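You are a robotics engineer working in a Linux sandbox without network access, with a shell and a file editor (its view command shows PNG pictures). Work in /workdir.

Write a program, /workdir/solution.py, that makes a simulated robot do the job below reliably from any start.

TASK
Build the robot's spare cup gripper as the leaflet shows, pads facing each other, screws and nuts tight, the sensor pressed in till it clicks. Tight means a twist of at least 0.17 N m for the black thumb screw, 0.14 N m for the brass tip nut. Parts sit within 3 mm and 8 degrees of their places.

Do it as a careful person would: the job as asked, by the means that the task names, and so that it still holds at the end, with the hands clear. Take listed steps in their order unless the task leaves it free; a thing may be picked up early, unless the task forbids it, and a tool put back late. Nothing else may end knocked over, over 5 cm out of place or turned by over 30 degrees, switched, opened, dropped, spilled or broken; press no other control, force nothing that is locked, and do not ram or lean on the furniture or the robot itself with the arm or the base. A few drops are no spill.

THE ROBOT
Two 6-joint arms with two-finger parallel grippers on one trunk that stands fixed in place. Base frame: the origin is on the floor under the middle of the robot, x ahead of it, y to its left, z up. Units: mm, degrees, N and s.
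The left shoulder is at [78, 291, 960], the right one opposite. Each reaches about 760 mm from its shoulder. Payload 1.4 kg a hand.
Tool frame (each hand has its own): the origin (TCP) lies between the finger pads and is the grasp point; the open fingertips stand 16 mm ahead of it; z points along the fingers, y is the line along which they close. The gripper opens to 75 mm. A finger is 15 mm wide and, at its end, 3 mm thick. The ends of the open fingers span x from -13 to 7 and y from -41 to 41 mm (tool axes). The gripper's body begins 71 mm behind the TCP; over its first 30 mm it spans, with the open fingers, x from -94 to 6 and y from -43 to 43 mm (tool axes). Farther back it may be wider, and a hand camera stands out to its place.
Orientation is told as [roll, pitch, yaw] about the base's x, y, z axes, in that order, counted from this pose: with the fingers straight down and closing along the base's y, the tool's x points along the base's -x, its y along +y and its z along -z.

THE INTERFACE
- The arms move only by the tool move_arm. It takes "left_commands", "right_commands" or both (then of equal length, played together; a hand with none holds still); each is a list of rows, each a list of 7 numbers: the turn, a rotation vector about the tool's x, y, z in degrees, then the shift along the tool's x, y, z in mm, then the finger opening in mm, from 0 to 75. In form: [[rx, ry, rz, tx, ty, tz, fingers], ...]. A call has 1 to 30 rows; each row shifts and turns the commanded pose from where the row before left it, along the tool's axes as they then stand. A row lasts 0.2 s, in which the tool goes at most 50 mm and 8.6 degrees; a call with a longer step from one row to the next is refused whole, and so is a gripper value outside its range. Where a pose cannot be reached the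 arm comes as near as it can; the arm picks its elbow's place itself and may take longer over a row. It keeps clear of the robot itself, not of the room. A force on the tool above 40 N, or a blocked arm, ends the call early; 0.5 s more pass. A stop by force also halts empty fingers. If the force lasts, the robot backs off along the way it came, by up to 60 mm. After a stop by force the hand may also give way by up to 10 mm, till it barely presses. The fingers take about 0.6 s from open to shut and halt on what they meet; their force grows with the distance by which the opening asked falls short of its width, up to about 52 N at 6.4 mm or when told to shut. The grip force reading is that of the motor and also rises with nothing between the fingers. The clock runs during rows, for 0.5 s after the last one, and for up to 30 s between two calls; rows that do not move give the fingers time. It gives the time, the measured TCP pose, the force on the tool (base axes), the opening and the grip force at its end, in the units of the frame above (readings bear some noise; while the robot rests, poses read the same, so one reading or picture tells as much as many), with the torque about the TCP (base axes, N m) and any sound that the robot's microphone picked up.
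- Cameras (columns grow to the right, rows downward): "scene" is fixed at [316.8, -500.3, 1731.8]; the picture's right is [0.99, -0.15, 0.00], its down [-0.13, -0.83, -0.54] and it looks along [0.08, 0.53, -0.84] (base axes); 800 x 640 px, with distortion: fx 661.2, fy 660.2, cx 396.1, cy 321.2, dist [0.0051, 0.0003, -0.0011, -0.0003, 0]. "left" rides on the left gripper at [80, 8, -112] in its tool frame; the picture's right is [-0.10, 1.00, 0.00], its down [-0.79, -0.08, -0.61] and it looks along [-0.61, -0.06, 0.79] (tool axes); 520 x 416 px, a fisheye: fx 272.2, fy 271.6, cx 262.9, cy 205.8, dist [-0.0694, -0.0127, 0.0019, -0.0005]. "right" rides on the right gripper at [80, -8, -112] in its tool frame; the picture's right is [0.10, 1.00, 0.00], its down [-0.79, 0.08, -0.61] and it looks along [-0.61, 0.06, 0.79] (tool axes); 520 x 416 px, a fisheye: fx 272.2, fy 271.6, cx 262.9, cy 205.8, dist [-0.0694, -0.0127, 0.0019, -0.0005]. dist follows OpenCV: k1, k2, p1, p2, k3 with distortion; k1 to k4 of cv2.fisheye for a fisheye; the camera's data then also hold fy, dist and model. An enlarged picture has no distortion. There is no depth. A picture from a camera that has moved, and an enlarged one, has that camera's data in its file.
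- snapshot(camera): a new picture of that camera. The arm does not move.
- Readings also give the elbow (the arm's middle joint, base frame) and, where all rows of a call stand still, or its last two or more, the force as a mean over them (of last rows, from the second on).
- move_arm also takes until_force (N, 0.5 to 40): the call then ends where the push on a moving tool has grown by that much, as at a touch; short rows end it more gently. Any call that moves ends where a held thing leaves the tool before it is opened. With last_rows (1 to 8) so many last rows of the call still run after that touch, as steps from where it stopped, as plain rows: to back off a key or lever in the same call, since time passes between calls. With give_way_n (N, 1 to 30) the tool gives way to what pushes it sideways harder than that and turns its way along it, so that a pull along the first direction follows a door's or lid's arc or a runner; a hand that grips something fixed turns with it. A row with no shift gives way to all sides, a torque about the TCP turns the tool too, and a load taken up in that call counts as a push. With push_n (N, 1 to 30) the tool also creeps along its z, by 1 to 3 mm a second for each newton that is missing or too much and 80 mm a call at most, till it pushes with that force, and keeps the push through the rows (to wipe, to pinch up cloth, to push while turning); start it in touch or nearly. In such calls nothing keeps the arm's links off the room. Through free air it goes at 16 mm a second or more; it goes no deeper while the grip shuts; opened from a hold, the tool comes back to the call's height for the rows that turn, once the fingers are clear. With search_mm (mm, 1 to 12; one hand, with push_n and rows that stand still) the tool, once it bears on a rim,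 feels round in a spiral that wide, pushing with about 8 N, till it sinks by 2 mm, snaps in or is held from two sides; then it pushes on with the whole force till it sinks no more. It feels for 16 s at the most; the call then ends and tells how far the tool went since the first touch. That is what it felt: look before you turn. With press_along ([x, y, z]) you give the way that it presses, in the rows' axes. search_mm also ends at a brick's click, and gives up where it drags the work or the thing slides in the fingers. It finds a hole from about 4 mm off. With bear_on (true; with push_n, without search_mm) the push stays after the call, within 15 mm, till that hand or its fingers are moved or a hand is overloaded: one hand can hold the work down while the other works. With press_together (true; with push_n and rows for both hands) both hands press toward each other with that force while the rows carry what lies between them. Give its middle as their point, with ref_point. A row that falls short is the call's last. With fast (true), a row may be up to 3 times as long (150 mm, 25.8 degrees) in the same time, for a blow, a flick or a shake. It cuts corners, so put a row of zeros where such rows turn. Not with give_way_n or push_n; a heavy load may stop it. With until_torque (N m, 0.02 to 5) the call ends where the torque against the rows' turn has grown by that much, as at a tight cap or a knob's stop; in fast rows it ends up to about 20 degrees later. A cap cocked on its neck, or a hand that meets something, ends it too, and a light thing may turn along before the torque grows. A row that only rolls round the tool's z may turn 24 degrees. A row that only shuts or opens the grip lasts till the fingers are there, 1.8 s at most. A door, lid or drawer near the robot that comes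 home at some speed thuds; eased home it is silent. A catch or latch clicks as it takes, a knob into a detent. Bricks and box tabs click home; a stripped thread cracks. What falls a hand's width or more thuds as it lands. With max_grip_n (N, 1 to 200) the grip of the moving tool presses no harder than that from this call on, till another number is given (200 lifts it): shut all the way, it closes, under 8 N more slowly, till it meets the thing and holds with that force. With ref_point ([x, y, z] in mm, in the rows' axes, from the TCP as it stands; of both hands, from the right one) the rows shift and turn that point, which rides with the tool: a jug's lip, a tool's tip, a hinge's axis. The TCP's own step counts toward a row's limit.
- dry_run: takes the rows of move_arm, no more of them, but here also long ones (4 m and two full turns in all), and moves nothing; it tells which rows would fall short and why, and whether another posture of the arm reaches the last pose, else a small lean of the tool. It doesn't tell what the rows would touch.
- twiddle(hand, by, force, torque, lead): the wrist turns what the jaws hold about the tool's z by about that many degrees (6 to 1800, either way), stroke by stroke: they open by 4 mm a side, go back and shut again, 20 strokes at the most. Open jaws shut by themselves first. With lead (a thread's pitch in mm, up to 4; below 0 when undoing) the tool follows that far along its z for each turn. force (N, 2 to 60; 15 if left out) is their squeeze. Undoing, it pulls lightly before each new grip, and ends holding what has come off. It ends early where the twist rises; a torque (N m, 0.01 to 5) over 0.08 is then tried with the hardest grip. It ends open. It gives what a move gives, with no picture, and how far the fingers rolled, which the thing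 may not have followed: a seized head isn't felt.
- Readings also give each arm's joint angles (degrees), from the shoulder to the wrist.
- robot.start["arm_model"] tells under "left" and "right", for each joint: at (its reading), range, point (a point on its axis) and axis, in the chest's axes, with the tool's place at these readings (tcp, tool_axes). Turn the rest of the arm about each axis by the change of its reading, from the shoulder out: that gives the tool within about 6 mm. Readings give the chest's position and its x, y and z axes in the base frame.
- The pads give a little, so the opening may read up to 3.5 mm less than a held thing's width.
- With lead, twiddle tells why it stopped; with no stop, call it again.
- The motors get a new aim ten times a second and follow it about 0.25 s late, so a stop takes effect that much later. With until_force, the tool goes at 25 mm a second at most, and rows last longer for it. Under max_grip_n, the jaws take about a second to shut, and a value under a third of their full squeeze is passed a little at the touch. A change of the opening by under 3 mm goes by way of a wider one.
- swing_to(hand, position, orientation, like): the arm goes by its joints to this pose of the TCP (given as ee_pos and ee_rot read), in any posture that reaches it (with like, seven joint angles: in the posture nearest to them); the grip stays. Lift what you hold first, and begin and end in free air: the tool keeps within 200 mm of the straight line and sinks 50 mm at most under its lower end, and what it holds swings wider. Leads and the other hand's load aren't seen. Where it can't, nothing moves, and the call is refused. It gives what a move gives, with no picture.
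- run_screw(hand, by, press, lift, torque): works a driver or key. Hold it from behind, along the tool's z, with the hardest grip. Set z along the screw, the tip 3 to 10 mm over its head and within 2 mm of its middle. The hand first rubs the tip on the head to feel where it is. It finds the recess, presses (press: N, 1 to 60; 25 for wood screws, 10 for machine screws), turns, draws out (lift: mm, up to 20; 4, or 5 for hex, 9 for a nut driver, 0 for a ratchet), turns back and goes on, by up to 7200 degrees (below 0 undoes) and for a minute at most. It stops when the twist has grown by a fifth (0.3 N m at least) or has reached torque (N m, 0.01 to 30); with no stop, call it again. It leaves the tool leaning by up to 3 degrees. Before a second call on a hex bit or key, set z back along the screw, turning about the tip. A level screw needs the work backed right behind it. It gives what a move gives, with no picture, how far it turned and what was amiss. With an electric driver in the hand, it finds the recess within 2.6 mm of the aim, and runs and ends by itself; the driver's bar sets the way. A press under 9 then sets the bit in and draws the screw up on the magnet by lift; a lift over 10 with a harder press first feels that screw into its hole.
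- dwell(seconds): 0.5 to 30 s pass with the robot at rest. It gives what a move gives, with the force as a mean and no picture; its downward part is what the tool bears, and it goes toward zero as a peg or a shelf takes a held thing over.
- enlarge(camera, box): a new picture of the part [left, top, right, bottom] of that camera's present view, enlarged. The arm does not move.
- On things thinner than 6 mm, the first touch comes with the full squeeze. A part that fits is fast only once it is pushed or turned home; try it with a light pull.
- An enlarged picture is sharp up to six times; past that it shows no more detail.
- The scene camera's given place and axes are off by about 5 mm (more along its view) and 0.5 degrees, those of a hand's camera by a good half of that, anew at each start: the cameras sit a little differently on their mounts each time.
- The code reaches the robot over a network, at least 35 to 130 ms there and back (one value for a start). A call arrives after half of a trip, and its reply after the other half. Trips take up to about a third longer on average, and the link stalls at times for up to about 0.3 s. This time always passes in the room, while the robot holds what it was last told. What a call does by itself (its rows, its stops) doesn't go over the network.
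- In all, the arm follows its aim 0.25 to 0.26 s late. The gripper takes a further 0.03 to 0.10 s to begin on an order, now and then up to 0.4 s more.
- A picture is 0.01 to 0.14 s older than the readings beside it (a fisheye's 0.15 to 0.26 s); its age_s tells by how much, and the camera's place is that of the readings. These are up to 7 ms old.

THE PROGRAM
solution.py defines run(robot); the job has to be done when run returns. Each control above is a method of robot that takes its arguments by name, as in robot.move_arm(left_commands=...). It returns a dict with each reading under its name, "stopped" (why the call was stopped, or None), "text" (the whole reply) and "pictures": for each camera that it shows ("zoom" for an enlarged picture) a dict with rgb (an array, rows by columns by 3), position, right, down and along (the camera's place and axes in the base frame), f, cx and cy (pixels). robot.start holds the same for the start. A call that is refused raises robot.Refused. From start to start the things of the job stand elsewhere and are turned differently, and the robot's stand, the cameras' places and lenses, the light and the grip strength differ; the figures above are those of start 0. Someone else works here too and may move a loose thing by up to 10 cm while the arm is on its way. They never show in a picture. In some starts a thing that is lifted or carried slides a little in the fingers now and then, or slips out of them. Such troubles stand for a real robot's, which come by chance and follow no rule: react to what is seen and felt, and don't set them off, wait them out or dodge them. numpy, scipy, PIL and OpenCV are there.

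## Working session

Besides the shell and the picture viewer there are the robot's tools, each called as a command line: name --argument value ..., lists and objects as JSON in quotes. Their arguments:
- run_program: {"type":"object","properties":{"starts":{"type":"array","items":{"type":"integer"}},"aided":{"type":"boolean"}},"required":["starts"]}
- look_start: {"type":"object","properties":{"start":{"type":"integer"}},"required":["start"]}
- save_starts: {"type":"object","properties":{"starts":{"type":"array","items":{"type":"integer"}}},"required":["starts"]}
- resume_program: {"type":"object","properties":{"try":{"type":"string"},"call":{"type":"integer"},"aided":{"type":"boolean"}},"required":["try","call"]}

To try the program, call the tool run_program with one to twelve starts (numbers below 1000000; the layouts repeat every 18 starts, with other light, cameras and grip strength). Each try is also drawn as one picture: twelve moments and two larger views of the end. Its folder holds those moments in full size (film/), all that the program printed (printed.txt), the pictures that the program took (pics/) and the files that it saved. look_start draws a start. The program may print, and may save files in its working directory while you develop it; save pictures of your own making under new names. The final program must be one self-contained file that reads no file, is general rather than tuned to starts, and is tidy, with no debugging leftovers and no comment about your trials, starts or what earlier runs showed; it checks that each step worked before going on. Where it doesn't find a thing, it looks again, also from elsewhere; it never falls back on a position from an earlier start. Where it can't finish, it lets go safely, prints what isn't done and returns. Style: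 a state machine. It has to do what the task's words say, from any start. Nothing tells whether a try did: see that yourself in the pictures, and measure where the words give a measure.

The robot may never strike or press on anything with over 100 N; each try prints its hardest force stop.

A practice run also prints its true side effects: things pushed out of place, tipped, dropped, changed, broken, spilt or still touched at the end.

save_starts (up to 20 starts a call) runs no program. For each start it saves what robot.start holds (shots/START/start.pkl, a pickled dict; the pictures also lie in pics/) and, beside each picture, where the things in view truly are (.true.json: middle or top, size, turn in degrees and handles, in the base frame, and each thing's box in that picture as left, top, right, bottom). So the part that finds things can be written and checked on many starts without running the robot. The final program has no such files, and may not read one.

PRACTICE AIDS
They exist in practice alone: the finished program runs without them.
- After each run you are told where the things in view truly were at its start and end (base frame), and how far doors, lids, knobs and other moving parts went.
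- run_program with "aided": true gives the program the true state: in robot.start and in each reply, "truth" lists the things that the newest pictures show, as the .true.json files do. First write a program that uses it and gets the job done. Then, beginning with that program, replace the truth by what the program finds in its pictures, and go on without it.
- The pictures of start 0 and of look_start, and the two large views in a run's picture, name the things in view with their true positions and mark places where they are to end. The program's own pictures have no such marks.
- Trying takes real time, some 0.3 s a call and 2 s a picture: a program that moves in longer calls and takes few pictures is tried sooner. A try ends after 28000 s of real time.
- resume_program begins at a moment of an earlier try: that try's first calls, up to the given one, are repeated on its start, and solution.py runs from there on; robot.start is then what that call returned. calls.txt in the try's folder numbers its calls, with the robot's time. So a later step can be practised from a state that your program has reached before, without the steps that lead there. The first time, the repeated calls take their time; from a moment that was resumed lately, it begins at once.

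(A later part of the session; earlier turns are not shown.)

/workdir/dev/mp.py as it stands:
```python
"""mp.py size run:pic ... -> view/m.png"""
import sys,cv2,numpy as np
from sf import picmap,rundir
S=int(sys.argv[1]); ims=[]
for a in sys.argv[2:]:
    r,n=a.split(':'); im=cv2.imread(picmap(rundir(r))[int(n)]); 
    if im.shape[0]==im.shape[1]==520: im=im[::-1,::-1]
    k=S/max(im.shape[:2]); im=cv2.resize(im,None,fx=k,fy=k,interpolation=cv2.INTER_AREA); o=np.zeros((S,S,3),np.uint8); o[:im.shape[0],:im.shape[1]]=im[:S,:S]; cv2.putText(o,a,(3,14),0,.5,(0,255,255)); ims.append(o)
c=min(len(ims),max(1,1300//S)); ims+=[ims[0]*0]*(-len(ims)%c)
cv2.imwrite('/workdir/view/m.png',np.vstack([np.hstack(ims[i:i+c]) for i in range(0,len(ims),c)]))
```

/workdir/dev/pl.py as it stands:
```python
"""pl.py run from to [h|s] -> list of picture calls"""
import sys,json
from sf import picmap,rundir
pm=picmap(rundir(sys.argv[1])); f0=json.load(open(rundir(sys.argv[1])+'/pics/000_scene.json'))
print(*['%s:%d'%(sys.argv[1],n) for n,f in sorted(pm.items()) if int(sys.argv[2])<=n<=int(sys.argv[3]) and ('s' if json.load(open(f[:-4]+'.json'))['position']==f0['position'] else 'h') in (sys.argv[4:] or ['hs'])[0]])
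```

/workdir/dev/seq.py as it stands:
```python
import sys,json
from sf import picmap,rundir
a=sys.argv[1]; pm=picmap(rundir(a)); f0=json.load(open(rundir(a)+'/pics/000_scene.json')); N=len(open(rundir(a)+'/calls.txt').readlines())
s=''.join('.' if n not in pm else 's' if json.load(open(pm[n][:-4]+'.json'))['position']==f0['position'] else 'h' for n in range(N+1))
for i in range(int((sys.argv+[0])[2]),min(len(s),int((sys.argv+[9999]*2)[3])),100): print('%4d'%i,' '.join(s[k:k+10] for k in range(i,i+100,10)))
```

run_program --starts '[216,217,218,219,220,221,222,223,224,225,226,227]'

```text
start 216: the program ran to its end; ended at 1838 s after 1235 calls; force stops 0; side effects: none; picture: runs/043_start216/film.png
truly, at the start (base frame, mm): brass pinion middle [582.0, 383.0, 745.0], turned 159.0 degrees; blue cover middle [380.0, 412.0, 755.0], turned -108.0 degrees; jaw rack middle [506.0, 322.0, 786.0], turned -5.0 degrees; steel dowel middle [345.0, -47.0, 759.0], turned -90.0 degrees; white finger middle [602.0, -27.0, 768.0], turned -149.0 degrees; orange pad middle [590.0, -313.0, 762.0], turned 102.0 degrees; grey tip plate middle [343.0, 100.0, 744.0], turned -174.0 degrees; jaw rack middle [589.0, 526.0, 786.0], turned 101.0 degrees; steel dowel middle [344.0, -97.0, 759.0], turned -90.0 degrees; white finger middle [579.0, -192.0, 768.0], turned -102.0 degrees; orange pad middle [515.0, -313.0, 762.0], turned 151.0 degrees; grey tip plate middle [387.0, 27.0, 744.0], turned -143.0 degrees; cup sensor middle [587.0, 118.0, 750.0], turned -161.0 degrees; black thumb screw middle [589.0, 227.0, 758.0], turned 81.0 degrees; brass tip nut middle [573.0, -100.0, 747.0], turned -66.0 degrees; black thumb screw middle [472.0, -29.0, 758.0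], turned 167.0 degrees
truly, at the end (base frame, mm): blue cover middle [481.0, 150.0, 813.0], turned 90.0 degrees; jaw rack middle [475.0, 127.0, 846.0], turned -90.0 degrees; steel dowel middle [497.0, 236.0, 813.0], turned 7.0 degrees; white finger middle [480.0, 204.0, 846.0], turned 90.0 degrees; orange pad middle [480.0, 110.0, 850.0], turned -90.0 degrees; grey tip plate middle [480.0, 97.0, 878.0], turned -90.0 degrees; jaw rack middle [485.0, 173.0, 846.0], turned 90.0 degrees; steel dowel middle [463.0, 64.0, 813.0], turned -65.0 degrees; white finger middle [480.0, 96.0, 846.0], turned -90.0 degrees; orange pad middle [481.0, 190.0, 850.0], turned 90.0 degrees; grey tip plate middle [480.0, 203.0, 878.0], turned 90.0 degrees; cup sensor middle [481.0, 150.0, 820.0], turned -131.0 degrees; black thumb screw middle [480.0, 48.0, 820.0], turned -19.0 degrees; brass tip nut middle [480.0, 92.0, 890.0], turned -76.0 degrees; black thumb screw middle [480.0, 252.0, 820.0], turned 67.0 degrees; brass tip nut middle [480.0, 208.0, 890.0], turned 176.0 degrees
Setback: the sensor is not where it was seen
The gripper is built.

start 217: the program ran to its end; ended at 2110 s after 1468 calls; force stops 0; side effects: none; picture: runs/043_start217/film.png
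truly, at the start (base frame, mm): brass pinion middle [460.0, 443.0, 745.0], turned 81.0 degrees; blue cover middle [345.0, 411.0, 755.0], turned -93.0 degrees; jaw rack middle [593.0, 238.0, 786.0], turned -165.0 degrees; steel dowel middle [334.0, 27.0, 759.0], turned -90.0 degrees; white finger middle [453.0, 350.0, 768.0], turned 175.0 degrees; orange pad middle [505.0, -134.0, 762.0], turned 155.0 degrees; grey tip plate middle [505.0, 470.0, 744.0], turned -117.0 degrees; jaw rack middle [356.0, 181.0, 786.0], turned -178.0 degrees; steel dowel middle [334.0, -23.0, 759.0], turned -90.0 degrees; white finger middle [558.0, -218.0, 768.0], turned 82.0 degrees; orange pad middle [419.0, -228.0, 762.0], turned 96.0 degrees; grey tip plate middle [558.0, -45.0, 744.0], turned 155.0 degrees; cup sensor middle [462.0, -280.0, 750.0], turned -56.0 degrees; black thumb screw middle [491.0, -75.0, 758.0], turned -46.0 degrees; brass tip nut middle [470.0, 28.0, 747.0], turned 33.0 degrees; black thumb screw middle [355.0, 133.0, 758.0], turned -96.0 degrees
truly, at the end (base frame, mm): brass pinion middle [480.0, 200.0, 805.0], turned 90.0 degrees; blue cover middle [480.0, 200.0, 813.0], turned -90.0 degrees; jaw rack middle [485.0, 223.0, 846.0], turned 90.0 degrees; steel dowel middle [497.0, 286.0, 813.0], turned 33.0 degrees; white finger middle [480.0, 255.0, 846.0], turned 91.0 degrees; orange pad middle [481.0, 240.0, 850.0], turned 91.0 degrees; grey tip plate middle [480.0, 254.0, 878.0], turned 90.0 degrees; jaw rack middle [475.0, 176.0, 846.0], turned -91.0 degrees; steel dowel middle [463.0, 114.0, 813.0], turned -128.0 degrees; white finger middle [480.0, 144.0, 846.0], turned -91.0 degrees; orange pad middle [480.0, 159.0, 850.0], turned -91.0 degrees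; grey tip plate middle [480.0, 146.0, 878.0], turned -91.0 degrees; cup sensor middle [480.0, 200.0, 820.0], turned 79.0 degrees; black thumb screw middle [480.0, 98.0, 820.0], turned -29.0 degrees; brass tip nut middle [480.0, 259.0, 890.0], turned 56.0 degrees; black thumb screw middle [480.0, 302.0, 820.0], turned -50.0 degrees
Setback: the pinion does not go in
Setback: the tip plate is not where it was seen
Setback: the tip plate lies otherwise than was thought
The gripper is built.

start 218: the program ran to its end; ended at 2192 s after 1689 calls; force stops 0; side effects: none; picture: runs/043_start218/film.png
truly, at the start (base frame, mm): brass pinion middle [458.0, 36.0, 745.0], turned -81.0 degrees; blue cover middle [347.0, 199.0, 755.0], turned -93.0 degrees; jaw rack middle [450.0, 146.0, 786.0], turned -19.0 degrees; steel dowel middle [379.0, -346.0, 759.0], turned -89.0 degrees; white finger middle [538.0, -400.0, 768.0], turned 123.0 degrees; orange pad middle [590.0, -277.0, 762.0], turned -109.0 degrees; grey tip plate middle [562.0, 101.0, 744.0], turned 94.0 degrees; jaw rack middle [653.0, 196.0, 786.0], turned 165.0 degrees; steel dowel middle [380.0, -396.0, 759.0], turned -89.0 degrees; white finger middle [391.0, -224.0, 768.0], turned 179.0 degrees; orange pad middle [617.0, -217.0, 762.0], turned -60.0 degrees; grey tip plate middle [382.0, 38.0, 744.0], turned 142.0 degrees; cup sensor middle [530.0, -305.0, 750.0], turned 153.0 degrees; black thumb screw middle [517.0, -415.0, 758.0], turned -157.0 degrees; brass tip nut middle [525.0, -464.0, 747.0], turned 2.0 degrees; brass tip nut middle [317.0, -247.0, 747.0], turned 137.0 degrees
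truly, at the end (base frame, mm): brass pinion middle [480.0, -100.0, 805.0], turned -90.0 degrees; blue cover middle [481.0, -100.0, 813.0], turned -90.0 degrees; jaw rack middle [485.0, -78.0, 846.0], turned 90.0 degrees; steel dowel middle [497.0, -14.0, 813.0], turned 11.0 degrees; white finger middle [481.0, -45.0, 846.0], turned 90.0 degrees; orange pad middle [480.0, -140.0, 850.0], turned -89.0 degrees; grey tip plate middle [480.0, -153.0, 878.0], turned -89.0 degrees; jaw rack middle [475.0, -122.0, 846.0], turned -89.0 degrees; steel dowel middle [463.0, -186.0, 813.0], turned -146.0 degrees; white finger middle [480.0, -155.0, 846.0], turned -89.0 degrees; orange pad middle [480.0, -60.0, 850.0], turned 90.0 degrees; grey tip plate middle [481.0, -47.0, 878.0], turned 90.0 degrees; cup sensor middle [481.0, -100.0, 820.0], turned 152.0 degrees; black thumb screw middle [480.0, 2.0, 820.0], turned 118.0 degrees; brass tip nut middle [481.0, -158.0, 890.0], turned -1.0 degrees; black thumb screw middle [480.0, -202.0, 820.0], turned 66.0 degrees
Setback: the right arm was stopped on its way: stopped in row 9 (right hand): the held thing left the tool; the commanded pose is now the measured one
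Setback: the dowel is not where it was seen
Setback: no arm can bring the dowel to its seat
Setback: no arm can bring the dowel to its seat
Setback: the thumb screw lies otherwise than was thought
Setback: the tip plate is not where it was seen
Setback: the right arm was stopped on its way: stopped in row 9 (right hand): the held thing left the tool; the commanded pose is now the measured one
The gripper is built.

start 219: the program ran to its end; ended at 2613 s after 1738 calls; force stops 2, the hardest at 41 N; side effects: none; picture: runs/043_start219/film.png
truly, at the start (base frame, mm): brass pinion middle [587.0, -91.0, 745.0], turned -15.0 degrees; blue cover middle [681.0, 322.0, 755.0], turned -143.0 degrees; jaw rack middle [732.0, 49.0, 786.0], turned 117.0 degrees; steel dowel middle [305.0, -38.0, 759.0], turned -132.0 degrees; white finger middle [671.0, 158.0, 768.0], turned 168.0 degrees; orange pad middle [350.0, 39.0, 762.0], turned 167.0 degrees; grey tip plate middle [406.0, 23.0, 744.0], turned -180.0 degrees; jaw rack middle [575.0, 194.0, 786.0], turned 148.0 degrees; steel dowel middle [271.0, -74.0, 759.0], turned -132.0 degrees; white finger middle [420.0, -236.0, 768.0], turned -67.0 degrees; orange pad middle [436.0, -104.0, 762.0], turned -38.0 degrees; grey tip plate middle [537.0, -122.0, 744.0], turned -13.0 degrees; cup sensor middle [402.0, -153.0, 750.0], turned -36.0 degrees; black thumb screw middle [495.0, 125.0, 758.0], turned -146.0 degrees; brass tip nut middle [433.0, -315.0, 747.0], turned -44.0 degrees; black thumb screw middle [466.0, -145.0, 758.0], turned 87.0 degrees
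truly, at the end (base frame, mm): blue cover middle [552.0, 14.0, 813.0], turned 45.0 degrees; jaw rack middle [531.0, 1.0, 846.0], turned -135.0 degrees; steel dowel middle [479.0, -35.0, 813.0], turned -169.0 degrees; white finger middle [590.0, 52.0, 846.0], turned 45.0 degrees; orange pad middle [522.0, -15.0, 850.0], turned -135.0 degrees; grey tip plate middle [513.0, -25.0, 878.0], turned -135.0 degrees; jaw rack middle [571.0, 26.0, 846.0], turned 45.0 degrees; steel dowel middle [624.0, 63.0, 813.0], turned -122.0 degrees; white finger middle [512.0, -25.0, 846.0], turned -135.0 degrees; orange pad middle [580.0, 42.0, 850.0], turned 45.0 degrees; grey tip plate middle [589.0, 51.0, 878.0], turned 48.0 degrees; cup sensor middle [552.0, 14.0, 820.0], turned -17.0 degrees; black thumb screw middle [624.0, 86.0, 820.0], turned 166.0 degrees; brass tip nut middle [510.0, -28.0, 890.0], turned -59.0 degrees; black thumb screw middle [479.0, -58.0, 820.0], turned 68.0 degrees; brass tip nut middle [592.0, 55.0, 890.0], turned -149.0 degrees
Setback: the cover has swung in the jaws
Setback: the cover has swung in the jaws
Setback: no arm can bring the cover to its seat
Setback: no cover is in sight
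Setback: the tip plate is not where it was seen
Setback: the jaws lost the tip nut
Setback: the jaws lost the tip nut
Setback: the jaws lost the tip nut
Setback: the jaws lost the tip nut
Setback: the jaws lost the tip nut
The gripper is built.

start 220: the program ran to its end; ended at 1916 s after 1251 calls; force stops 0; side effects: none; picture: runs/043_start220/film.png
truly, at the start (base frame, mm): brass pinion middle [591.0, 427.0, 745.0], turned 164.0 degrees; blue cover middle [457.0, 537.0, 755.0], turned -99.0 degrees; jaw rack middle [593.0, 512.0, 786.0], turned -103.0 degrees; steel dowel middle [380.0, 3.0, 759.0], turned -90.0 degrees; white finger middle [357.0, 289.0, 768.0], turned -136.0 degrees; orange pad middle [396.0, -288.0, 762.0], turned 46.0 degrees; grey tip plate middle [449.0, 344.0, 744.0], turned 113.0 degrees; jaw rack middle [559.0, 321.0, 786.0], turned -42.0 degrees; steel dowel middle [380.0, -47.0, 759.0], turned -90.0 degrees; white finger middle [337.0, 152.0, 768.0], turned 38.0 degrees; orange pad middle [595.0, 53.0, 762.0], turned -14.0 degrees; grey tip plate middle [574.0, -33.0, 744.0], turned -64.0 degrees; cup sensor middle [559.0, -171.0, 750.0], turned -90.0 degrees; black thumb screw middle [400.0, 128.0, 758.0], turned 144.0 degrees; brass tip nut middle [557.0, -303.0, 747.0], turned -154.0 degrees; black thumb screw middle [670.0, -134.0, 758.0], turned -169.0 degrees
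truly, at the end (base frame, mm): blue cover middle [480.0, 201.0, 813.0], turned 90.0 degrees; jaw rack middle [485.0, 221.0, 846.0], turned 89.0 degrees; steel dowel middle [463.0, 114.0, 813.0], turned -141.0 degrees; white finger middle [479.0, 147.0, 846.0], turned -91.0 degrees; orange pad middle [481.0, 239.0, 850.0], turned 89.0 degrees; grey tip plate middle [480.0, 252.0, 878.0], turned 90.0 degrees; jaw rack middle [475.0, 179.0, 846.0], turned -91.0 degrees; steel dowel middle [497.0, 286.0, 813.0], turned 146.0 degrees; white finger middle [480.0, 254.0, 846.0], turned 89.0 degrees; orange pad middle [479.0, 161.0, 850.0], turned -91.0 degrees; grey tip plate middle [479.0, 148.0, 878.0], turned -91.0 degrees; cup sensor middle [480.0, 201.0, 820.0], turned -48.0 degrees; black thumb screw middle [480.0, 302.0, 820.0], turned 178.0 degrees; brass tip nut middle [480.0, 143.0, 890.0], turned -133.0 degrees; black thumb screw middle [480.0, 98.0, 820.0], turned -170.0 degrees; brass tip nut middle [480.0, 257.0, 890.0], turned -94.0 degrees
Setback: the tip plate lies otherwise than was thought
Setback: the pad lies otherwise than was thought
The gripper is built.

start 221: the program ran to its end; ended at 1947 s after 1444 calls; force stops 0; side effects: none; picture: runs/043_start221/film.png
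truly, at the start (base frame, mm): brass pinion middle [450.0, 341.0, 745.0], turned 179.0 degrees; blue cover middle [365.0, 403.0, 755.0], turned -91.0 degrees; jaw rack middle [619.0, 160.0, 786.0], turned -174.0 degrees; steel dowel middle [360.0, -90.0, 759.0], turned -90.0 degrees; white finger middle [455.0, -352.0, 768.0], turned 17.0 degrees; orange pad middle [323.0, -397.0, 762.0], turned 121.0 degrees; grey tip plate middle [329.0, 17.0, 744.0], turned -131.0 degrees; jaw rack middle [573.0, 280.0, 786.0], turned 97.0 degrees; steel dowel middle [360.0, -140.0, 759.0], turned -90.0 degrees; white finger middle [611.0, -230.0, 768.0], turned -18.0 degrees; orange pad middle [569.0, -76.0, 762.0], turned 166.0 degrees; grey tip plate middle [431.0, -30.0, 744.0], turned 145.0 degrees; cup sensor middle [560.0, -199.0, 750.0], turned -134.0 degrees; black thumb screw middle [490.0, -156.0, 758.0], turned -19.0 degrees; black thumb screw middle [356.0, 110.0, 758.0], turned 85.0 degrees; brass tip nut middle [378.0, -383.0, 747.0], turned -72.0 degrees
truly, at the end (base frame, mm): brass pinion middle [480.0, 100.0, 805.0], turned -180.0 degrees; blue cover middle [480.0, 99.0, 813.0], turned 90.0 degrees; jaw rack middle [475.0, 76.0, 846.0], turned -90.0 degrees; steel dowel middle [497.0, 186.0, 813.0], turned -70.0 degrees; white finger middle [481.0, 153.0, 846.0], turned 89.0 degrees; orange pad middle [480.0, 59.0, 850.0], turned -90.0 degrees; grey tip plate middle [480.0, 45.0, 878.0], turned -90.0 degrees; jaw rack middle [485.0, 120.0, 846.0], turned 89.0 degrees; steel dowel middle [463.0, 14.0, 813.0], turned -60.0 degrees; white finger middle [480.0, 44.0, 846.0], turned -90.0 degrees; orange pad middle [481.0, 138.0, 850.0], turned 89.0 degrees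; grey tip plate middle [481.0, 151.0, 878.0], turned 89.0 degrees; cup sensor middle [480.0, 99.0, 820.0], turned -116.0 degrees; black thumb screw middle [480.0, -2.0, 820.0], turned -31.0 degrees; brass tip nut middle [480.0, 156.0, 890.0], turned 137.0 degrees; black thumb screw middle [480.0, 202.0, 820.0], turned 64.0 degrees
Setback: the right arm was stopped on its way: stopped in row 18 (right hand): the held thing left the tool; the commanded pose is now the measured one
Setback: the right arm was stopped on its way: stopped in row 22 (right hand): the held thing left the tool; the commanded pose is now the measured one
The gripper is built.

start 222: the program ran to its end; ended at 1948 s after 1280 calls; force stops 0; side effects: none; picture: runs/043_start222/film.png
truly, at the start (base frame, mm): brass pinion middle [381.0, 57.0, 745.0], turned 77.0 degrees; blue cover middle [432.0, 418.0, 755.0], turned -68.0 degrees; jaw rack middle [477.0, 235.0, 786.0], turned 14.0 degrees; steel dowel middle [365.0, -83.0, 759.0], turned -88.0 degrees; white finger middle [563.0, -290.0, 768.0], turned -176.0 degrees; orange pad middle [582.0, -15.0, 762.0], turned -3.0 degrees; grey tip plate middle [598.0, 213.0, 744.0], turned -19.0 degrees; jaw rack middle [318.0, 279.0, 786.0], turned 93.0 degrees; steel dowel middle [367.0, -133.0, 759.0], turned -88.0 degrees; white finger middle [608.0, -205.0, 768.0], turned -45.0 degrees; orange pad middle [353.0, -367.0, 762.0], turned 33.0 degrees; grey tip plate middle [351.0, 11.0, 744.0], turned 50.0 degrees; cup sensor middle [301.0, -131.0, 750.0], turned -98.0 degrees; black thumb screw middle [604.0, 89.0, 758.0], turned -67.0 degrees; brass tip nut middle [501.0, -40.0, 747.0], turned -147.0 degrees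; black thumb screw middle [326.0, 145.0, 758.0], turned 19.0 degrees
truly, at the end (base frame, mm): brass pinion middle [480.0, 100.0, 805.0], turned 90.0 degrees; blue cover middle [480.0, 100.0, 813.0], turned -90.0 degrees; jaw rack middle [475.0, 77.0, 846.0], turned -89.0 degrees; white finger middle [480.0, 153.0, 846.0], turned 91.0 degrees; orange pad middle [481.0, 59.0, 850.0], turned -89.0 degrees; grey tip plate middle [481.0, 46.0, 878.0], turned -89.0 degrees; jaw rack middle [485.0, 121.0, 846.0], turned 89.0 degrees; steel dowel middle [463.0, 14.0, 813.0], turned -60.0 degrees; white finger middle [481.0, 45.0, 846.0], turned -89.0 degrees; orange pad middle [481.0, 139.0, 850.0], turned 91.0 degrees; grey tip plate middle [480.0, 152.0, 878.0], turned 89.0 degrees; cup sensor middle [480.0, 100.0, 820.0], turned -36.0 degrees; black thumb screw middle [480.0, -2.0, 820.0], turned -97.0 degrees; brass tip nut middle [480.0, 157.0, 890.0], turned 16.0 degrees; black thumb screw middle [480.0, 202.0, 820.0], turned -7.0 degrees; brass tip nut middle [481.0, 41.0, 890.0], turned -123.0 degrees
The gripper is built.

start 223: the program ran to its end; ended at 1731 s after 1198 calls; force stops 0; side effects: none; picture: runs/043_start223/film.png
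truly, at the start (base frame, mm): brass pinion middle [479.0, 339.0, 745.0], turned -66.0 degrees; blue cover middle [353.0, 314.0, 755.0], turned -84.0 degrees; jaw rack middle [489.0, 198.0, 786.0], turned 82.0 degrees; steel dowel middle [342.0, -182.0, 759.0], turned -93.0 degrees; white finger middle [578.0, -24.0, 768.0], turned -80.0 degrees; orange pad middle [392.0, -500.0, 762.0], turned 104.0 degrees; grey tip plate middle [353.0, 148.0, 744.0], turned -169.0 degrees; jaw rack middle [374.0, 77.0, 786.0], turned 33.0 degrees; white finger middle [589.0, -198.0, 768.0], turned 91.0 degrees; orange pad middle [471.0, -173.0, 762.0], turned -167.0 degrees; grey tip plate middle [517.0, -133.0, 744.0], turned 159.0 degrees; cup sensor middle [472.0, -320.0, 750.0], turned -126.0 degrees; black thumb screw middle [536.0, -274.0, 758.0], turned -19.0 degrees; brass tip nut middle [599.0, -328.0, 747.0], turned 2.0 degrees; black thumb screw middle [598.0, -140.0, 758.0], turned -173.0 degrees; brass tip nut middle [522.0, -488.0, 747.0], turned 93.0 degrees
truly, at the end (base frame, mm): brass pinion middle [480.0, 0.0, 805.0], turned -90.0 degrees; blue cover middle [480.0, 1.0, 813.0], turned -90.0 degrees; jaw rack middle [485.0, 23.0, 846.0], turned 89.0 degrees; white finger middle [479.0, -54.0, 846.0], turned -90.0 degrees; orange pad middle [479.0, 40.0, 850.0], turned 89.0 degrees; grey tip plate middle [480.0, 54.0, 878.0], turned 89.0 degrees; jaw rack middle [475.0, -22.0, 846.0], turned -90.0 degrees; white finger middle [480.0, 55.0, 846.0], turned 89.0 degrees; orange pad middle [479.0, -40.0, 850.0], turned -90.0 degrees; grey tip plate middle [480.0, -53.0, 878.0], turned -90.0 degrees; cup sensor middle [480.0, 1.0, 820.0], turned -110.0 degrees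; black thumb screw middle [480.0, -102.0, 820.0], turned 7.0 degrees; brass tip nut middle [480.0, 59.0, 890.0], turned 1.0 degrees; black thumb screw middle [480.0, 102.0, 820.0], turned 152.0 degrees; brass tip nut middle [480.0, -58.0, 890.0], turned 96.0 degrees; plate rest middle [353.0, 314.0, 746.0], turned -84.0 degrees
The gripper is built.

start 224: the program ran to its end; ended at 2014 s after 1528 calls; force stops 0; side effects: none; picture: runs/043_start224/film.png
truly, at the start (base frame, mm): brass pinion middle [334.0, 235.0, 745.0], turned 113.0 degrees; blue cover middle [362.0, 454.0, 755.0], turned -102.0 degrees; jaw rack middle [473.0, 391.0, 786.0], turned -57.0 degrees; steel dowel middle [360.0, 10.0, 759.0], turned -90.0 degrees; white finger middle [353.0, 190.0, 768.0], turned 12.0 degrees; orange pad middle [338.0, 127.0, 762.0], turned 129.0 degrees; grey tip plate middle [400.0, 281.0, 744.0], turned 63.0 degrees; jaw rack middle [556.0, 528.0, 786.0], turned 77.0 degrees; steel dowel middle [360.0, -40.0, 759.0], turned -90.0 degrees; white finger middle [572.0, 179.0, 768.0], turned -45.0 degrees; orange pad middle [556.0, -133.0, 762.0], turned -34.0 degrees; grey tip plate middle [574.0, 41.0, 744.0], turned -60.0 degrees; cup sensor middle [301.0, -91.0, 750.0], turned -112.0 degrees; black thumb screw middle [592.0, 109.0, 758.0], turned 79.0 degrees; brass tip nut middle [483.0, -4.0, 747.0], turned 153.0 degrees; black thumb screw middle [568.0, -75.0, 758.0], turned 143.0 degrees
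truly, at the end (base frame, mm): brass pinion middle [480.0, 200.0, 805.0], turned 0.0 degrees; blue cover middle [480.0, 199.0, 813.0], turned -90.0 degrees; jaw rack middle [485.0, 222.0, 846.0], turned 90.0 degrees; steel dowel middle [497.0, 286.0, 813.0], turned 28.0 degrees; white finger middle [481.0, 254.0, 846.0], turned 90.0 degrees; orange pad middle [481.0, 240.0, 850.0], turned 90.0 degrees; grey tip plate middle [480.0, 253.0, 878.0], turned 90.0 degrees; jaw rack middle [475.0, 178.0, 846.0], turned -90.0 degrees; steel dowel middle [463.0, 114.0, 813.0], turned -126.0 degrees; white finger middle [480.0, 146.0, 846.0], turned -91.0 degrees; orange pad middle [481.0, 160.0, 850.0], turned -91.0 degrees; grey tip plate middle [480.0, 147.0, 878.0], turned -90.0 degrees; cup sensor middle [480.0, 199.0, 820.0], turned -43.0 degrees; black thumb screw middle [480.0, 302.0, 820.0], turned 58.0 degrees; brass tip nut middle [480.0, 258.0, 890.0], turned -160.0 degrees; black thumb screw middle [480.0, 98.0, 820.0], turned 120.0 degrees
Setback: the jaw rack is not where it was seen
Setback: the pad does not go in
The gripper is built.

start 225: the program ran to its end; ended at 1893 s after 1276 calls; force stops 0; side effects: none; picture: runs/043_start225/film.png
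truly, at the start (base frame, mm): brass pinion middle [422.0, 52.0, 745.0], turned 18.0 degrees; blue cover middle [434.0, 460.0, 755.0], turned -93.0 degrees; jaw rack middle [600.0, 372.0, 786.0], turned -132.0 degrees; steel dowel middle [436.0, -69.0, 759.0], turned -89.0 degrees; white finger middle [692.0, -129.0, 768.0], turned -100.0 degrees; orange pad middle [400.0, 168.0, 762.0], turned 91.0 degrees; grey tip plate middle [418.0, 263.0, 744.0], turned -135.0 degrees; jaw rack middle [637.0, 508.0, 786.0], turned 157.0 degrees; steel dowel middle [436.0, -119.0, 759.0], turned -89.0 degrees; white finger middle [607.0, -182.0, 768.0], turned 168.0 degrees; orange pad middle [568.0, -179.0, 747.0], turned -103.0 degrees; grey tip plate middle [615.0, -50.0, 744.0], turned 100.0 degrees; cup sensor middle [468.0, 12.0, 750.0], turned -179.0 degrees; black thumb screw middle [677.0, -314.0, 758.0], turned -157.0 degrees; brass tip nut middle [487.0, -337.0, 747.0], turned 151.0 degrees; black thumb screw middle [400.0, -247.0, 758.0], turned 84.0 degrees
truly, at the end (base frame, mm): brass pinion middle [530.0, 150.0, 805.0], turned 90.0 degrees; blue cover middle [530.0, 150.0, 813.0], turned 90.0 degrees; jaw rack middle [525.0, 127.0, 846.0], turned -91.0 degrees; white finger middle [529.0, 95.0, 846.0], turned -90.0 degrees; orange pad middle [531.0, 190.0, 850.0], turned 91.0 degrees; grey tip plate middle [529.0, 97.0, 878.0], turned -90.0 degrees; jaw rack middle [535.0, 172.0, 846.0], turned 90.0 degrees; steel dowel middle [513.0, 64.0, 813.0], turned -23.0 degrees; white finger middle [530.0, 204.0, 846.0], turned 91.0 degrees; orange pad middle [530.0, 110.0, 850.0], turned -90.0 degrees; grey tip plate middle [531.0, 203.0, 878.0], turned 92.0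 degrees; cup sensor middle [530.0, 150.0, 820.0], turned -165.0 degrees; black thumb screw middle [530.0, 252.0, 820.0], turned 94.0 degrees; brass tip nut middle [530.0, 207.0, 890.0], turned -155.0 degrees; black thumb screw middle [530.0, 48.0, 820.0], turned 58.0 degrees; brass tip nut middle [530.0, 92.0, 890.0], turned 160.0 degrees
Setback: the tip plate is not where it was seen
The gripper is built.

start 226: the program ran to its end; ended at 1774 s after 1237 calls; force stops 0; side effects: none; picture: runs/043_start226/film.png
truly, at the start (base frame, mm): brass pinion middle [480.0, 108.0, 745.0], turned 166.0 degrees; blue cover middle [375.0, 10.0, 755.0], turned -93.0 degrees; jaw rack middle [501.0, -15.0, 786.0], turned -99.0 degrees; steel dowel middle [343.0, -381.0, 759.0], turned -81.0 degrees; white finger middle [352.0, -301.0, 768.0], turned -29.0 degrees; orange pad middle [517.0, -682.0, 762.0], turned 24.0 degrees; grey tip plate middle [365.0, -245.0, 744.0], turned -92.0 degrees; jaw rack middle [642.0, 168.0, 786.0], turned -98.0 degrees; steel dowel middle [351.0, -430.0, 759.0], turned -81.0 degrees; white finger middle [411.0, -707.0, 768.0], turned -1.0 degrees; orange pad middle [605.0, -537.0, 762.0], turned -118.0 degrees; grey tip plate middle [586.0, -149.0, 744.0], turned 178.0 degrees; cup sensor middle [590.0, -251.0, 750.0], turned 69.0 degrees; black thumb screw middle [328.0, -180.0, 758.0], turned 103.0 degrees; brass tip nut middle [530.0, -545.0, 747.0], turned -9.0 degrees; black thumb screw middle [515.0, -427.0, 758.0], turned -95.0 degrees
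truly, at the end (base frame, mm): blue cover middle [480.0, -199.0, 813.0], turned -90.0 degrees; jaw rack middle [475.0, -222.0, 846.0], turned -90.0 degrees; steel dowel middle [463.0, -286.0, 813.0], turned -154.0 degrees; white finger middle [480.0, -254.0, 846.0], turned -91.0 degrees; orange pad middle [480.0, -239.0, 850.0], turned -91.0 degrees; grey tip plate middle [480.0, -252.0, 878.0], turned -91.0 degrees; jaw rack middle [485.0, -178.0, 846.0], turned 89.0 degrees; steel dowel middle [497.0, -114.0, 813.0], turned 52.0 degrees; white finger middle [480.0, -145.0, 846.0], turned 89.0 degrees; orange pad middle [480.0, -160.0, 850.0], turned 89.0 degrees; grey tip plate middle [480.0, -147.0, 878.0], turned 89.0 degrees; cup sensor middle [480.0, -199.0, 820.0], turned -13.0 degrees; black thumb screw middle [480.0, -302.0, 820.0], turned -55.0 degrees; brass tip nut middle [480.0, -142.0, 890.0], turned -83.0 degrees; black thumb screw middle [480.0, -98.0, 820.0], turned -136.0 degrees; brass tip nut middle [480.0, -257.0, 890.0], turned -59.0 degrees
The gripper is built.

start 227: the program ran to its end; ended at 1886 s after 1363 calls; force stops 0; side effects: none; picture: runs/043_start227/film.png
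truly, at the start (base frame, mm): brass pinion middle [601.0, 164.0, 745.0], turned -2.0 degrees; blue cover middle [354.0, 245.0, 755.0], turned -89.0 degrees; jaw rack middle [514.0, 238.0, 786.0], turned -108.0 degrees; steel dowel middle [360.0, -190.0, 759.0], turned -90.0 degrees; white finger middle [593.0, -49.0, 768.0], turned 127.0 degrees; orange pad middle [491.0, -362.0, 762.0], turned -40.0 degrees; grey tip plate middle [440.0, 164.0, 744.0], turned -108.0 degrees; jaw rack middle [484.0, 429.0, 786.0], turned -124.0 degrees; steel dowel middle [360.0, -240.0, 759.0], turned -90.0 degrees; white finger middle [566.0, -263.0, 768.0], turned -7.0 degrees; orange pad middle [565.0, -134.0, 762.0], turned 142.0 degrees; grey tip plate middle [370.0, -72.0, 744.0], turned -48.0 degrees; cup sensor middle [580.0, -371.0, 750.0], turned 45.0 degrees; black thumb screw middle [507.0, -145.0, 758.0], turned 30.0 degrees; brass tip nut middle [529.0, -206.0, 747.0], turned -103.0 degrees; black thumb screw middle [319.0, -219.0, 758.0], turned -51.0 degrees
truly, at the end (base frame, mm): brass pinion middle [480.0, 0.0, 805.0], turned 2.0 degrees; blue cover middle [481.0, 0.0, 813.0], turned -90.0 degrees; jaw rack middle [475.0, -23.0, 846.0], turned -90.0 degrees; steel dowel middle [463.0, -86.0, 813.0], turned 169.0 degrees; white finger middle [480.0, 55.0, 846.0], turned 89.0 degrees; orange pad middle [480.0, 41.0, 850.0], turned 89.0 degrees; grey tip plate middle [480.0, 54.0, 878.0], turned 89.0 degrees; jaw rack middle [485.0, 23.0, 846.0], turned 89.0 degrees; steel dowel middle [497.0, 86.0, 813.0], turned -101.0 degrees; white finger middle [480.0, -55.0, 846.0], turned -90.0 degrees; orange pad middle [480.0, -40.0, 850.0], turned -90.0 degrees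; grey tip plate middle [480.0, -54.0, 878.0], turned -91.0 degrees; cup sensor middle [481.0, 0.0, 820.0], turned 115.0 degrees; black thumb screw middle [480.0, 102.0, 820.0], turned -51.0 degrees; brass tip nut middle [480.0, 59.0, 890.0], turned -128.0 degrees; black thumb screw middle [480.0, -102.0, 820.0], turned -64.0 degrees
Setback: the tip nut is not where it was seen
The gripper is built.
```

```bash
cd /workdir/dev; export OMP_NUM_THREADS=1; ls ../runs/043_start219; python seq.py 043s219; head -5 ../runs/043_start219/calls.txt; grep -n -i "force\|stop" ../runs/043_start219/calls.txt | grep -v until_force | head
```

```text
calls.txt
film
film.png
pics
printed.txt
solution.py
   0 ...ss..sss ssssssssss ssssssssss sss.h.hh.h .hh.h.hh.h .h...h.... ..hs.hs.hs .hs.hs..hs ..h.hh.h.h h.h.hh.h..
 100 h..h...... ..hs...... hs.....hs. hs....hs.. .h.....h.. .......... ..h.ssssss ssss.h..h. ....hs.hs. .hs.hs...h
 200 s..h..h... .....hs.hs ...hs.hs.. hs...h.... h.....hs.. .hs....hs. hs.hs..hs. .h.....h.. .h........ hss...h..h
 300 .....hs... ...hs....h s.....hs.. .h.......h .h...h.... .hs....... .hs.....hs ...h...... .h.sssssss ..sssssss.
 400 .sssssssss ...h..hh.. hh.hhh..h. h..hh.hhh. .h.h.ss..h ...h.....h s...hs.... .hs..hs..h s..hs.hs.h s.hs.....h
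 500 s.hs....hs ..h...h... ...hs..hs. .hs.hs...h s.hs...... .......... .....hs... .......... ..hs...... ......hs..
 600 ....hs...h s...h..h.. ......hs.. ..hs..hs.h s.hs...hs. hs........ .......... .......... ........hs ..........
 700 .......... .......... hs........ .......... .......... .hs....... ....hs.... ..hs....hs ...hs...hs ...hs..h..
 800 ..h....... hs.hs..... hs.hs...hs ...h..h... ..hs....hs ....hs..hs .hs.hs.hs. hs.hs.hs.h s.hs.hs... hs...h....
 900 .h......h. .....h.h.. ..h....... .hs.....hs .....hs..h s..hs.hs.h s.hs.hs.hs .hs.hs.hs. hs...hs... h...h.....
1000 .hs....... .hs....hsh ....hs.... .hs.....hs ....hs.... hs.....hs. ..hs.....h s.....hs.. ..hs.....h s.hs.hs.hs
1100 .hs.hs.hs. hs.hs...hs .hs..h..h. .....hs.hs .....hs.hs .hs...hs.h .sssss...h ..h....... .hs..hs... ..hs.hs...
1200 hs...h..h. ..h....... .h..h...h. ......hs.. ...hs..hs. hs..hs...h ..h......h s.hs.....h s.hs..hs.. hs........
1300 ........hs .......... ....hs.... .........h s........h s......hs. ...hs...hs ......hs.. ..hs..h... .h...h....
1400 ...h...h.. h.......hs ....hs..hs .hs.hs.hs. ..hs.hs... .......... .......... ...hs..... .......... .....hs...
1500 .......... ......hs.. .......... .........h s........h s......... hs.......h s......... hs........ .hs.......
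1600 ..hs...... ...hs..... ....hs.... ...hs..... ..hs...... .hs....... hs........ hs......hs ...hs....h s...hs...h
1700 s.hs...... ..hs..hs.. .....hs.hs .hs...hs.      
1 3.7 s move_arm
2 6.5 s move_arm
3 6.6 s enlarge
4 8.0 s enlarge
5 9.8 s move_arm
```

View /workdir/runs/043_start219/film.png

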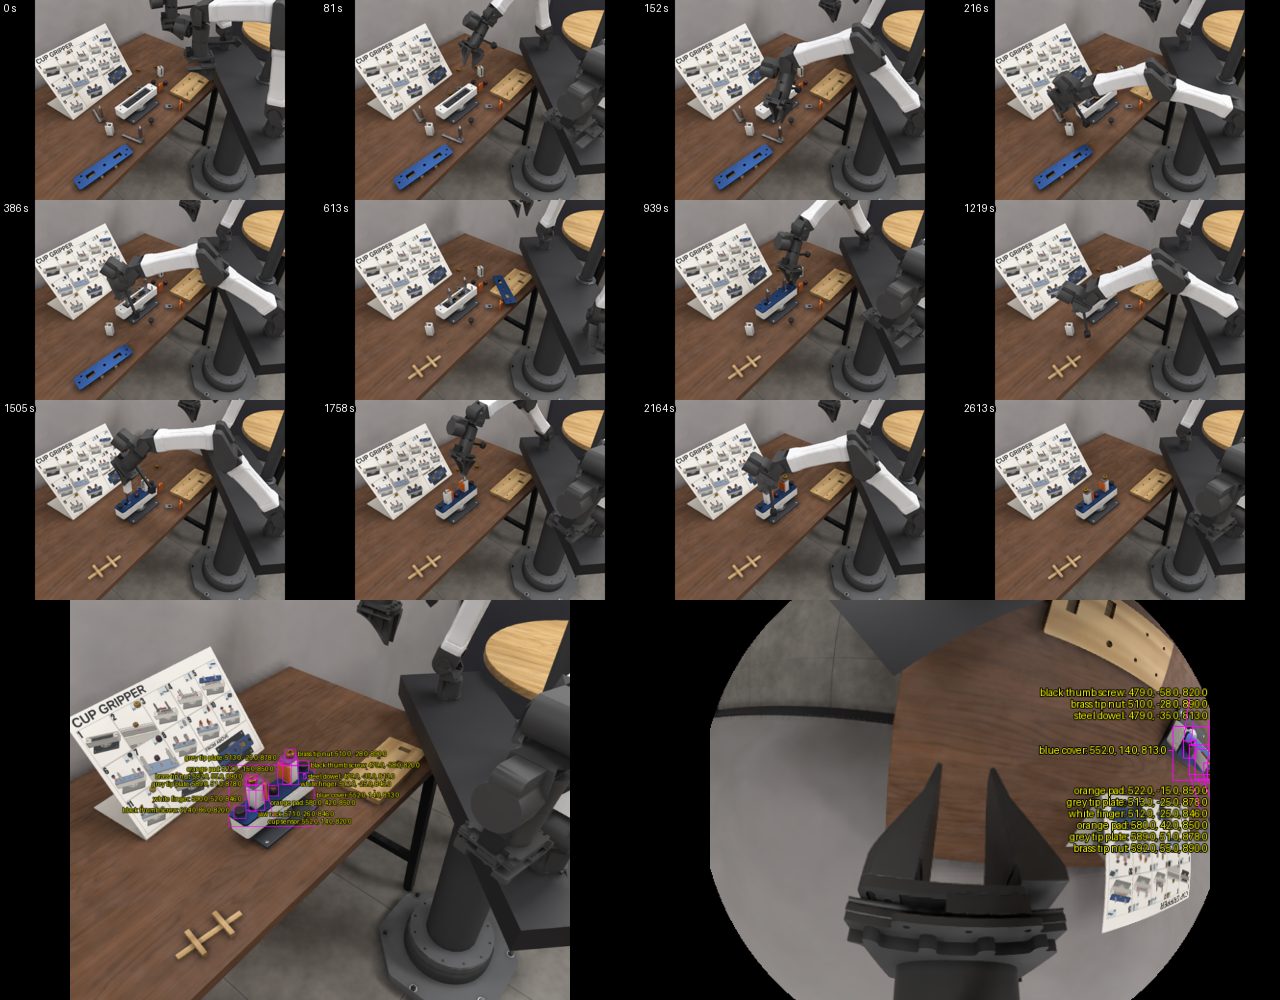

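```bash
cd /workdir/dev; python mp.py 260 $(python pl.py 043s219 1440 1700 h); sed -n '1530,1690p' ../runs/043_start219/calls.txt | awk '{printf "%s:%.1f%s ", $1, $2-p, substr($4,1,1); p=$2}'
```

```text
1530:2330.5m 1531:1.3m 1532:2.8m 1533:3.0m 1534:2.8m 1535:2.8m 1536:3.3m 1537:2.2m 1538:1.0m 1539:0.1e 1540:0.1e 1541:1.8m 1542:1.3m 1543:1.4m 1544:2.4m 1545:1.2m 1546:1.8m 1547:5.9m 1548:1.2m 1549:0.1e 1550:0.1e 1551:1.6m 1552:1.2m 1553:1.2m 1554:1.2m 1555:1.2m 1556:1.4m 1557:1.6m 1558:1.9m 1559:1.0m 1560:0.1e 1561:0.1e 1562:1.6m 1563:1.2m 1564:2.0m 1565:2.2m 1566:1.8m 1567:1.8m 1568:1.0m 1569:0.1e 1570:0.1e 1571:1.6m 1572:1.2m 1573:1.2m 1574:2.0m 1575:2.3m 1576:1.3m 1577:1.8m 1578:1.8m 1579:0.9m 1580:0.1e 1581:0.1e 1582:1.6m 1583:1.3m 1584:1.2m 1585:2.0m 1586:2.2m 1587:1.2m 1588:1.8m 1589:1.6m 1590:1.0m 1591:0.1e 1592:0.1e 1593:1.7m 1594:1.2m 1595:1.2m 1596:1.8m 1597:2.2m 1598:1.2m 1599:1.8m 1600:1.9m 1601:1.0m 1602:0.0e 1603:0.1e 1604:1.6m 1605:1.2m 1606:1.2m 1607:2.5m 1608:1.2m 1609:1.8m 1610:5.6m 1611:1.2m 1612:1.2m 1613:0.1e 1614:0.1e 1615:1.8m 1616:1.2m 1617:1.2m 1618:1.2m 1619:1.2m 1620:1.4m 1621:1.7m 1622:1.7m 1623:1.0m 1624:0.1e 1625:0.1e 1626:1.5m 1627:1.2m 1628:1.2m 1629:3.6m 1630:1.2m 1631:1.8m 1632:5.8m 1633:0.1e 1634:0.1e 1635:1.7m 1636:1.2m 1637:1.3m 1638:1.4m 1639:1.5m 1640:1.8m 1641:1.0m 1642:0.1e 1643:0.1e 1644:1.6m 1645:1.2m 1646:1.2m 1647:3.8m 1648:1.2m 1649:1.8m 1650:8.5m 1651:0.1e 1652:0.1e 1653:1.7m 1654:1.2m 1655:1.4m 1656:1.2m 1657:1.6m 1658:1.8m 1659:1.0m 1660:0.1e 1661:0.1e 1662:1.6m 1663:1.2m 1664:1.2m 1665:2.0m 1666:2.3m 1667:1.6m 1668:1.8m 1669:1.0m 1670:0.1e 1671:0.1e 1672:1.5m 1673:1.3m 1674:1.2m 1675:2.3m 1676:1.8m 1677:1.0m 1678:0.1e 1679:0.1e 1680:2.2m 1681:1.8m 1682:1.0m 1683:0.1e 1684:0.1e 1685:1.4m 1686:2.1m 1687:1.8m 1688:1.0m 1689:0.1e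 1690:0.1e 
```

View /workdir/view/m.png

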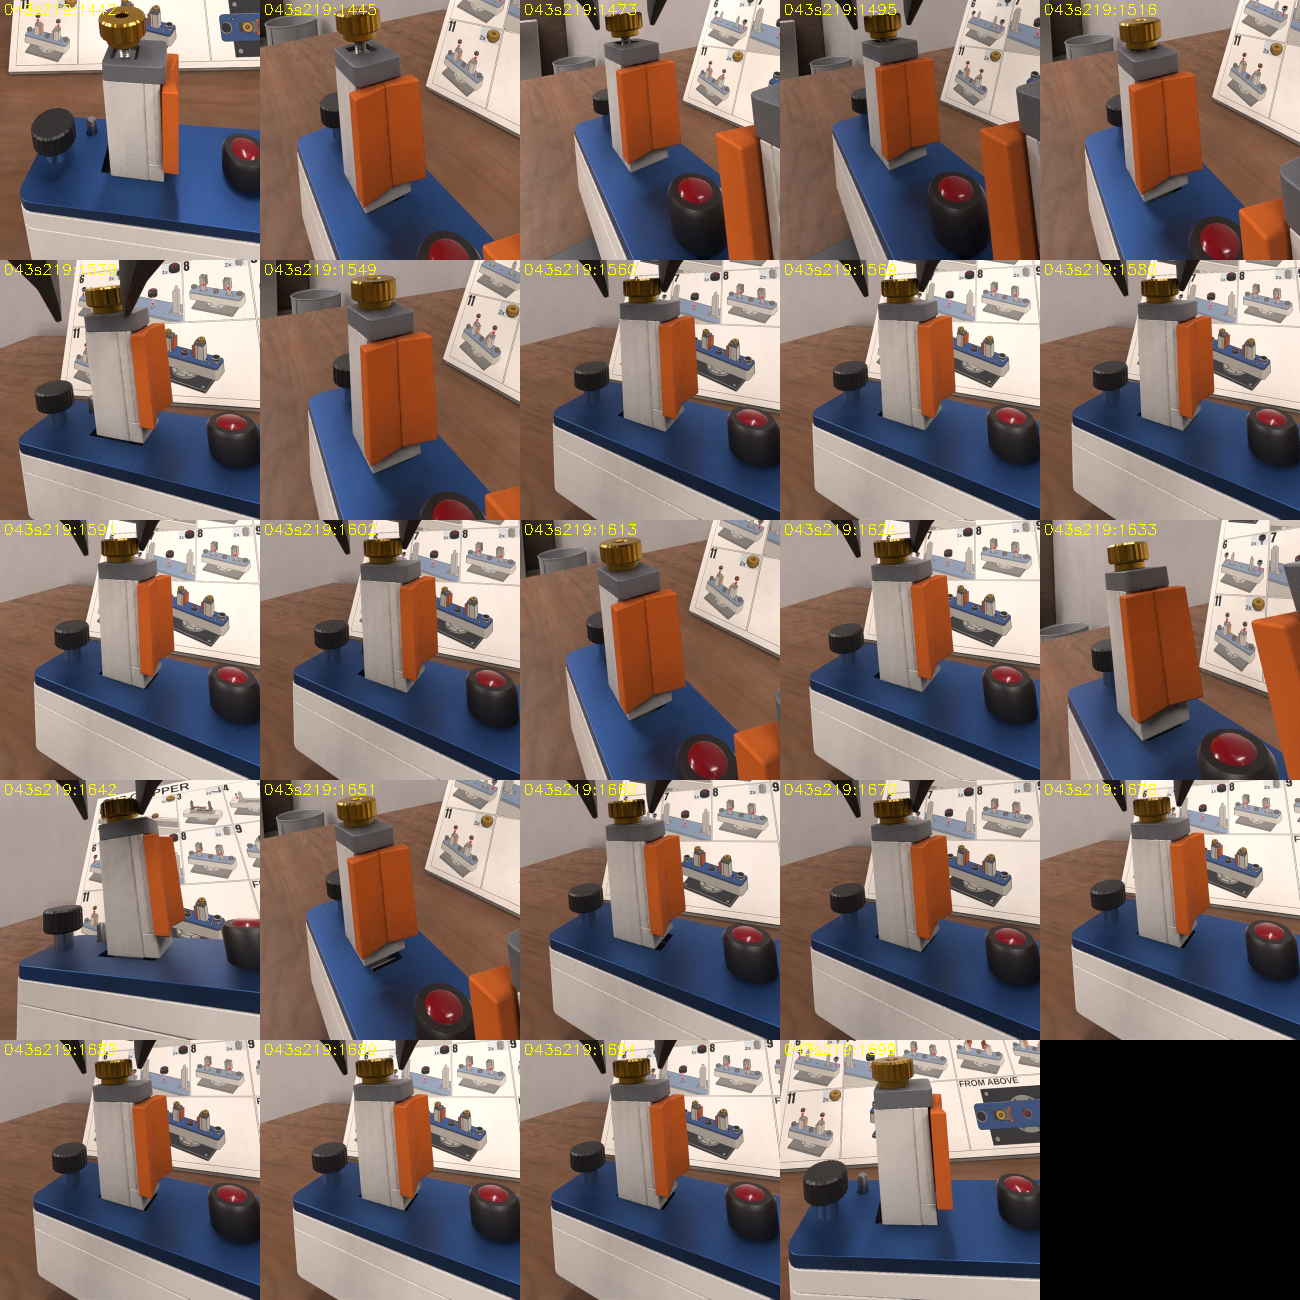

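```bash
cd /workdir; grep -n "def nut_shape" -A12 src/m4_parts.py; grep -n "def plate_shape" -A12 src/m4_parts.py; grep -n "^NUT\|^SCREW\|^PLATE" -A1 src/m4_parts.py; sed -n '/^class Seat/,$p' src/m4_parts.py; cat dev/rs.sh; ls -la --time-style=full-iso runs | tail -100 | awk '{print $7,$9}' | cut -c1-8,19- | sed -n '1,12p'; ls notes* *.md 2>/dev/null; cd dev;  python mp.py 420 $(python pl.py 043s219 1539 1539 h) $(python pl.py 043s219 1602 1602 h) $(python pl.py 043s219 1624 1625) $(python pl.py 043s219 1642 1643)  $(python pl.py 043s219 1689 1695)
```

```text
136:def nut_shape():
137-    shape = Shape("tip nut")
138-    shape.barrel(8.3, 0, 4)
139-    shape.barrels.append((np.zeros(2), 11.35, 4, 13))
140-    shape.block(circle(11, count=20), 4, 13)
141-    shape.block(circle(11, count=20), 13, 14, circle(10.1, count=20))
142-    for radius, z in ((3.9, 0), (8.3, 0), (11, 4), (11.1, 13), (10.15, 14), (3.9, 14)):
143-        shape.rim(circle(radius), z)
144-    return shape
145-
146-
147-@functools.lru_cache(None)
148-def jaws_shape(opening):
126:def plate_shape():
127-    shape, outer, bore = Shape("tip plate"), rect(-10, 20, -12, 12, 3), square(13)
128-    for outline, z in itertools.product((outer, bore), (0, 9)):
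129-        shape.rim(outline, z)
130-    for x, y in grid((-7, 17), (-9, 9)):
131-        shape.barrels.append((np.array([x, y]), 3, 0, 9))
132-    shape.pierced(outer, bore, 0, 9)
133-    return shape
134-
135-
136-def nut_shape():
137-    shape = Shape("tip nut")
138-    shape.barrel(8.3, 0, 4)
282:SCREW = Kind(screw_shape(), 2, (0, 0, 26), BLACK, [((0, 0, 30.5), 0, 24, (3, 1.5, 0))], [((0, 0, 19), 0, 12, (3,))], turns=0)
283-SENSOR = Kind(sensor_shape(), 1, (0, 0, 11.5), BLACK, [((0, 0, 13), 0, 22, (3.5, 2))], turns=0)
--
289:PLATE = Kind(plate_shape(), 2, (6.5, 0, 4.5), GREY,
290-             [((5, 0, 4.5), heading, width, (2.5, 1, -0.5)) for heading, width in ((0, 24), (90, 30))],
--
292:NUT = Kind(nut_shape(), 2, (0, 0, 7.5), BRASS, [((0, 0, 9), 0, 22, (6, 4, 2))], turns=0)
293-KINDS = [PINION, RACK, DOWEL, COVER, SCREW, SENSOR, FINGER, PAD, PLATE, NUT]
class Seat:
    """Where one part goes: its place on the housing, or on the part in another seat.

    Heights over that place: the part comes in sideways above top, has to pass a close fit at each of the entries,
    and is let go at rest. A screw or nut rests on its thread, and the cover slides down its dowels by itself.
    """

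    def __init__(self, kind, place, entries, base=None, top=0.0, rest=0.0):
        self.kind, self.place, self.entries, self.base = kind, place, entries, base
        self.top, self.rest = max(top, entries[0]), rest
        self.part, self.fastened = None, False

    def root(self):
        return self.base.root() if self.base else self

    def home(self, housing):
        """Where the part belongs, with the racks in their places."""
        return (self.base.home(housing) if self.base else housing) @ self.place

    def frame(self, housing):
        return (self.base.part.frame if self.base else housing) @ self.place


def leaflet_steps():
    """The seats, step by step as the leaflet lists them; within a step the order is free."""
    ends = flat(), flat(yaw=180)
    racks = [Seat(RACK, end @ flat(-58, -0.1, -10), [10]) for end in ends]
    fingers = [Seat(FINGER, flat(z=18.2), [63], rack, top=75) for rack in racks]
    return [[Seat(PINION, flat(z=-9.8), [9])],
            racks,
            [Seat(DOWEL, end @ flat(-86, 17, -10), [10]) for end in ends],
            [Seat(COVER, flat(), [71, 16], top=83, rest=6)],
            [Seat(SCREW, end @ flat(-102, 0, -8), [14], rest=6.2) for end in ends],
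            [Seat(SENSOR, flat(z=1), [5])],
            fingers,
            [Seat(PAD, flat(17.3, 0, 10.2), [46], finger) for finger in fingers],
            [Seat(PLATE, flat(z=74.2), [7], rack, top=19) for rack in racks],
            [Seat(NUT, flat(z=83.2), [10], rack, rest=7.3) for rack in racks]]
#!/bin/bash
# rs.sh RUNFOLDER CALL 'stop expression' ['python lines for prepare(job,m)']
d=/workdir/snap/$(date +%H%M%S); mkdir -p $d; cp /workdir/src/m*.py /workdir/dev/harness.py $d/
cat > /workdir/solution.py <<F
import sys; sys.path.insert(0,'$d')
from harness import *
S['src']='$d'
def prepare(job,m):
    ${4:-pass}
def run(robot): drive(robot,resume=('$1',${2:-0}),stop=lambda job,nm,kind: ${3:-False},prepare=prepare)
F
05:19:38 031_start109
05:20:08 031_start113
05:19:22 031_start115
05:20:08 031_start116
05:20:19 031_start119
05:19:50 031_start120
05:21:02 031_start121
05:21:05 031_start124
06:30:27 032_start126
06:21:36 032_start127
06:03:52 032_start128
06:30:46 032_start129
```

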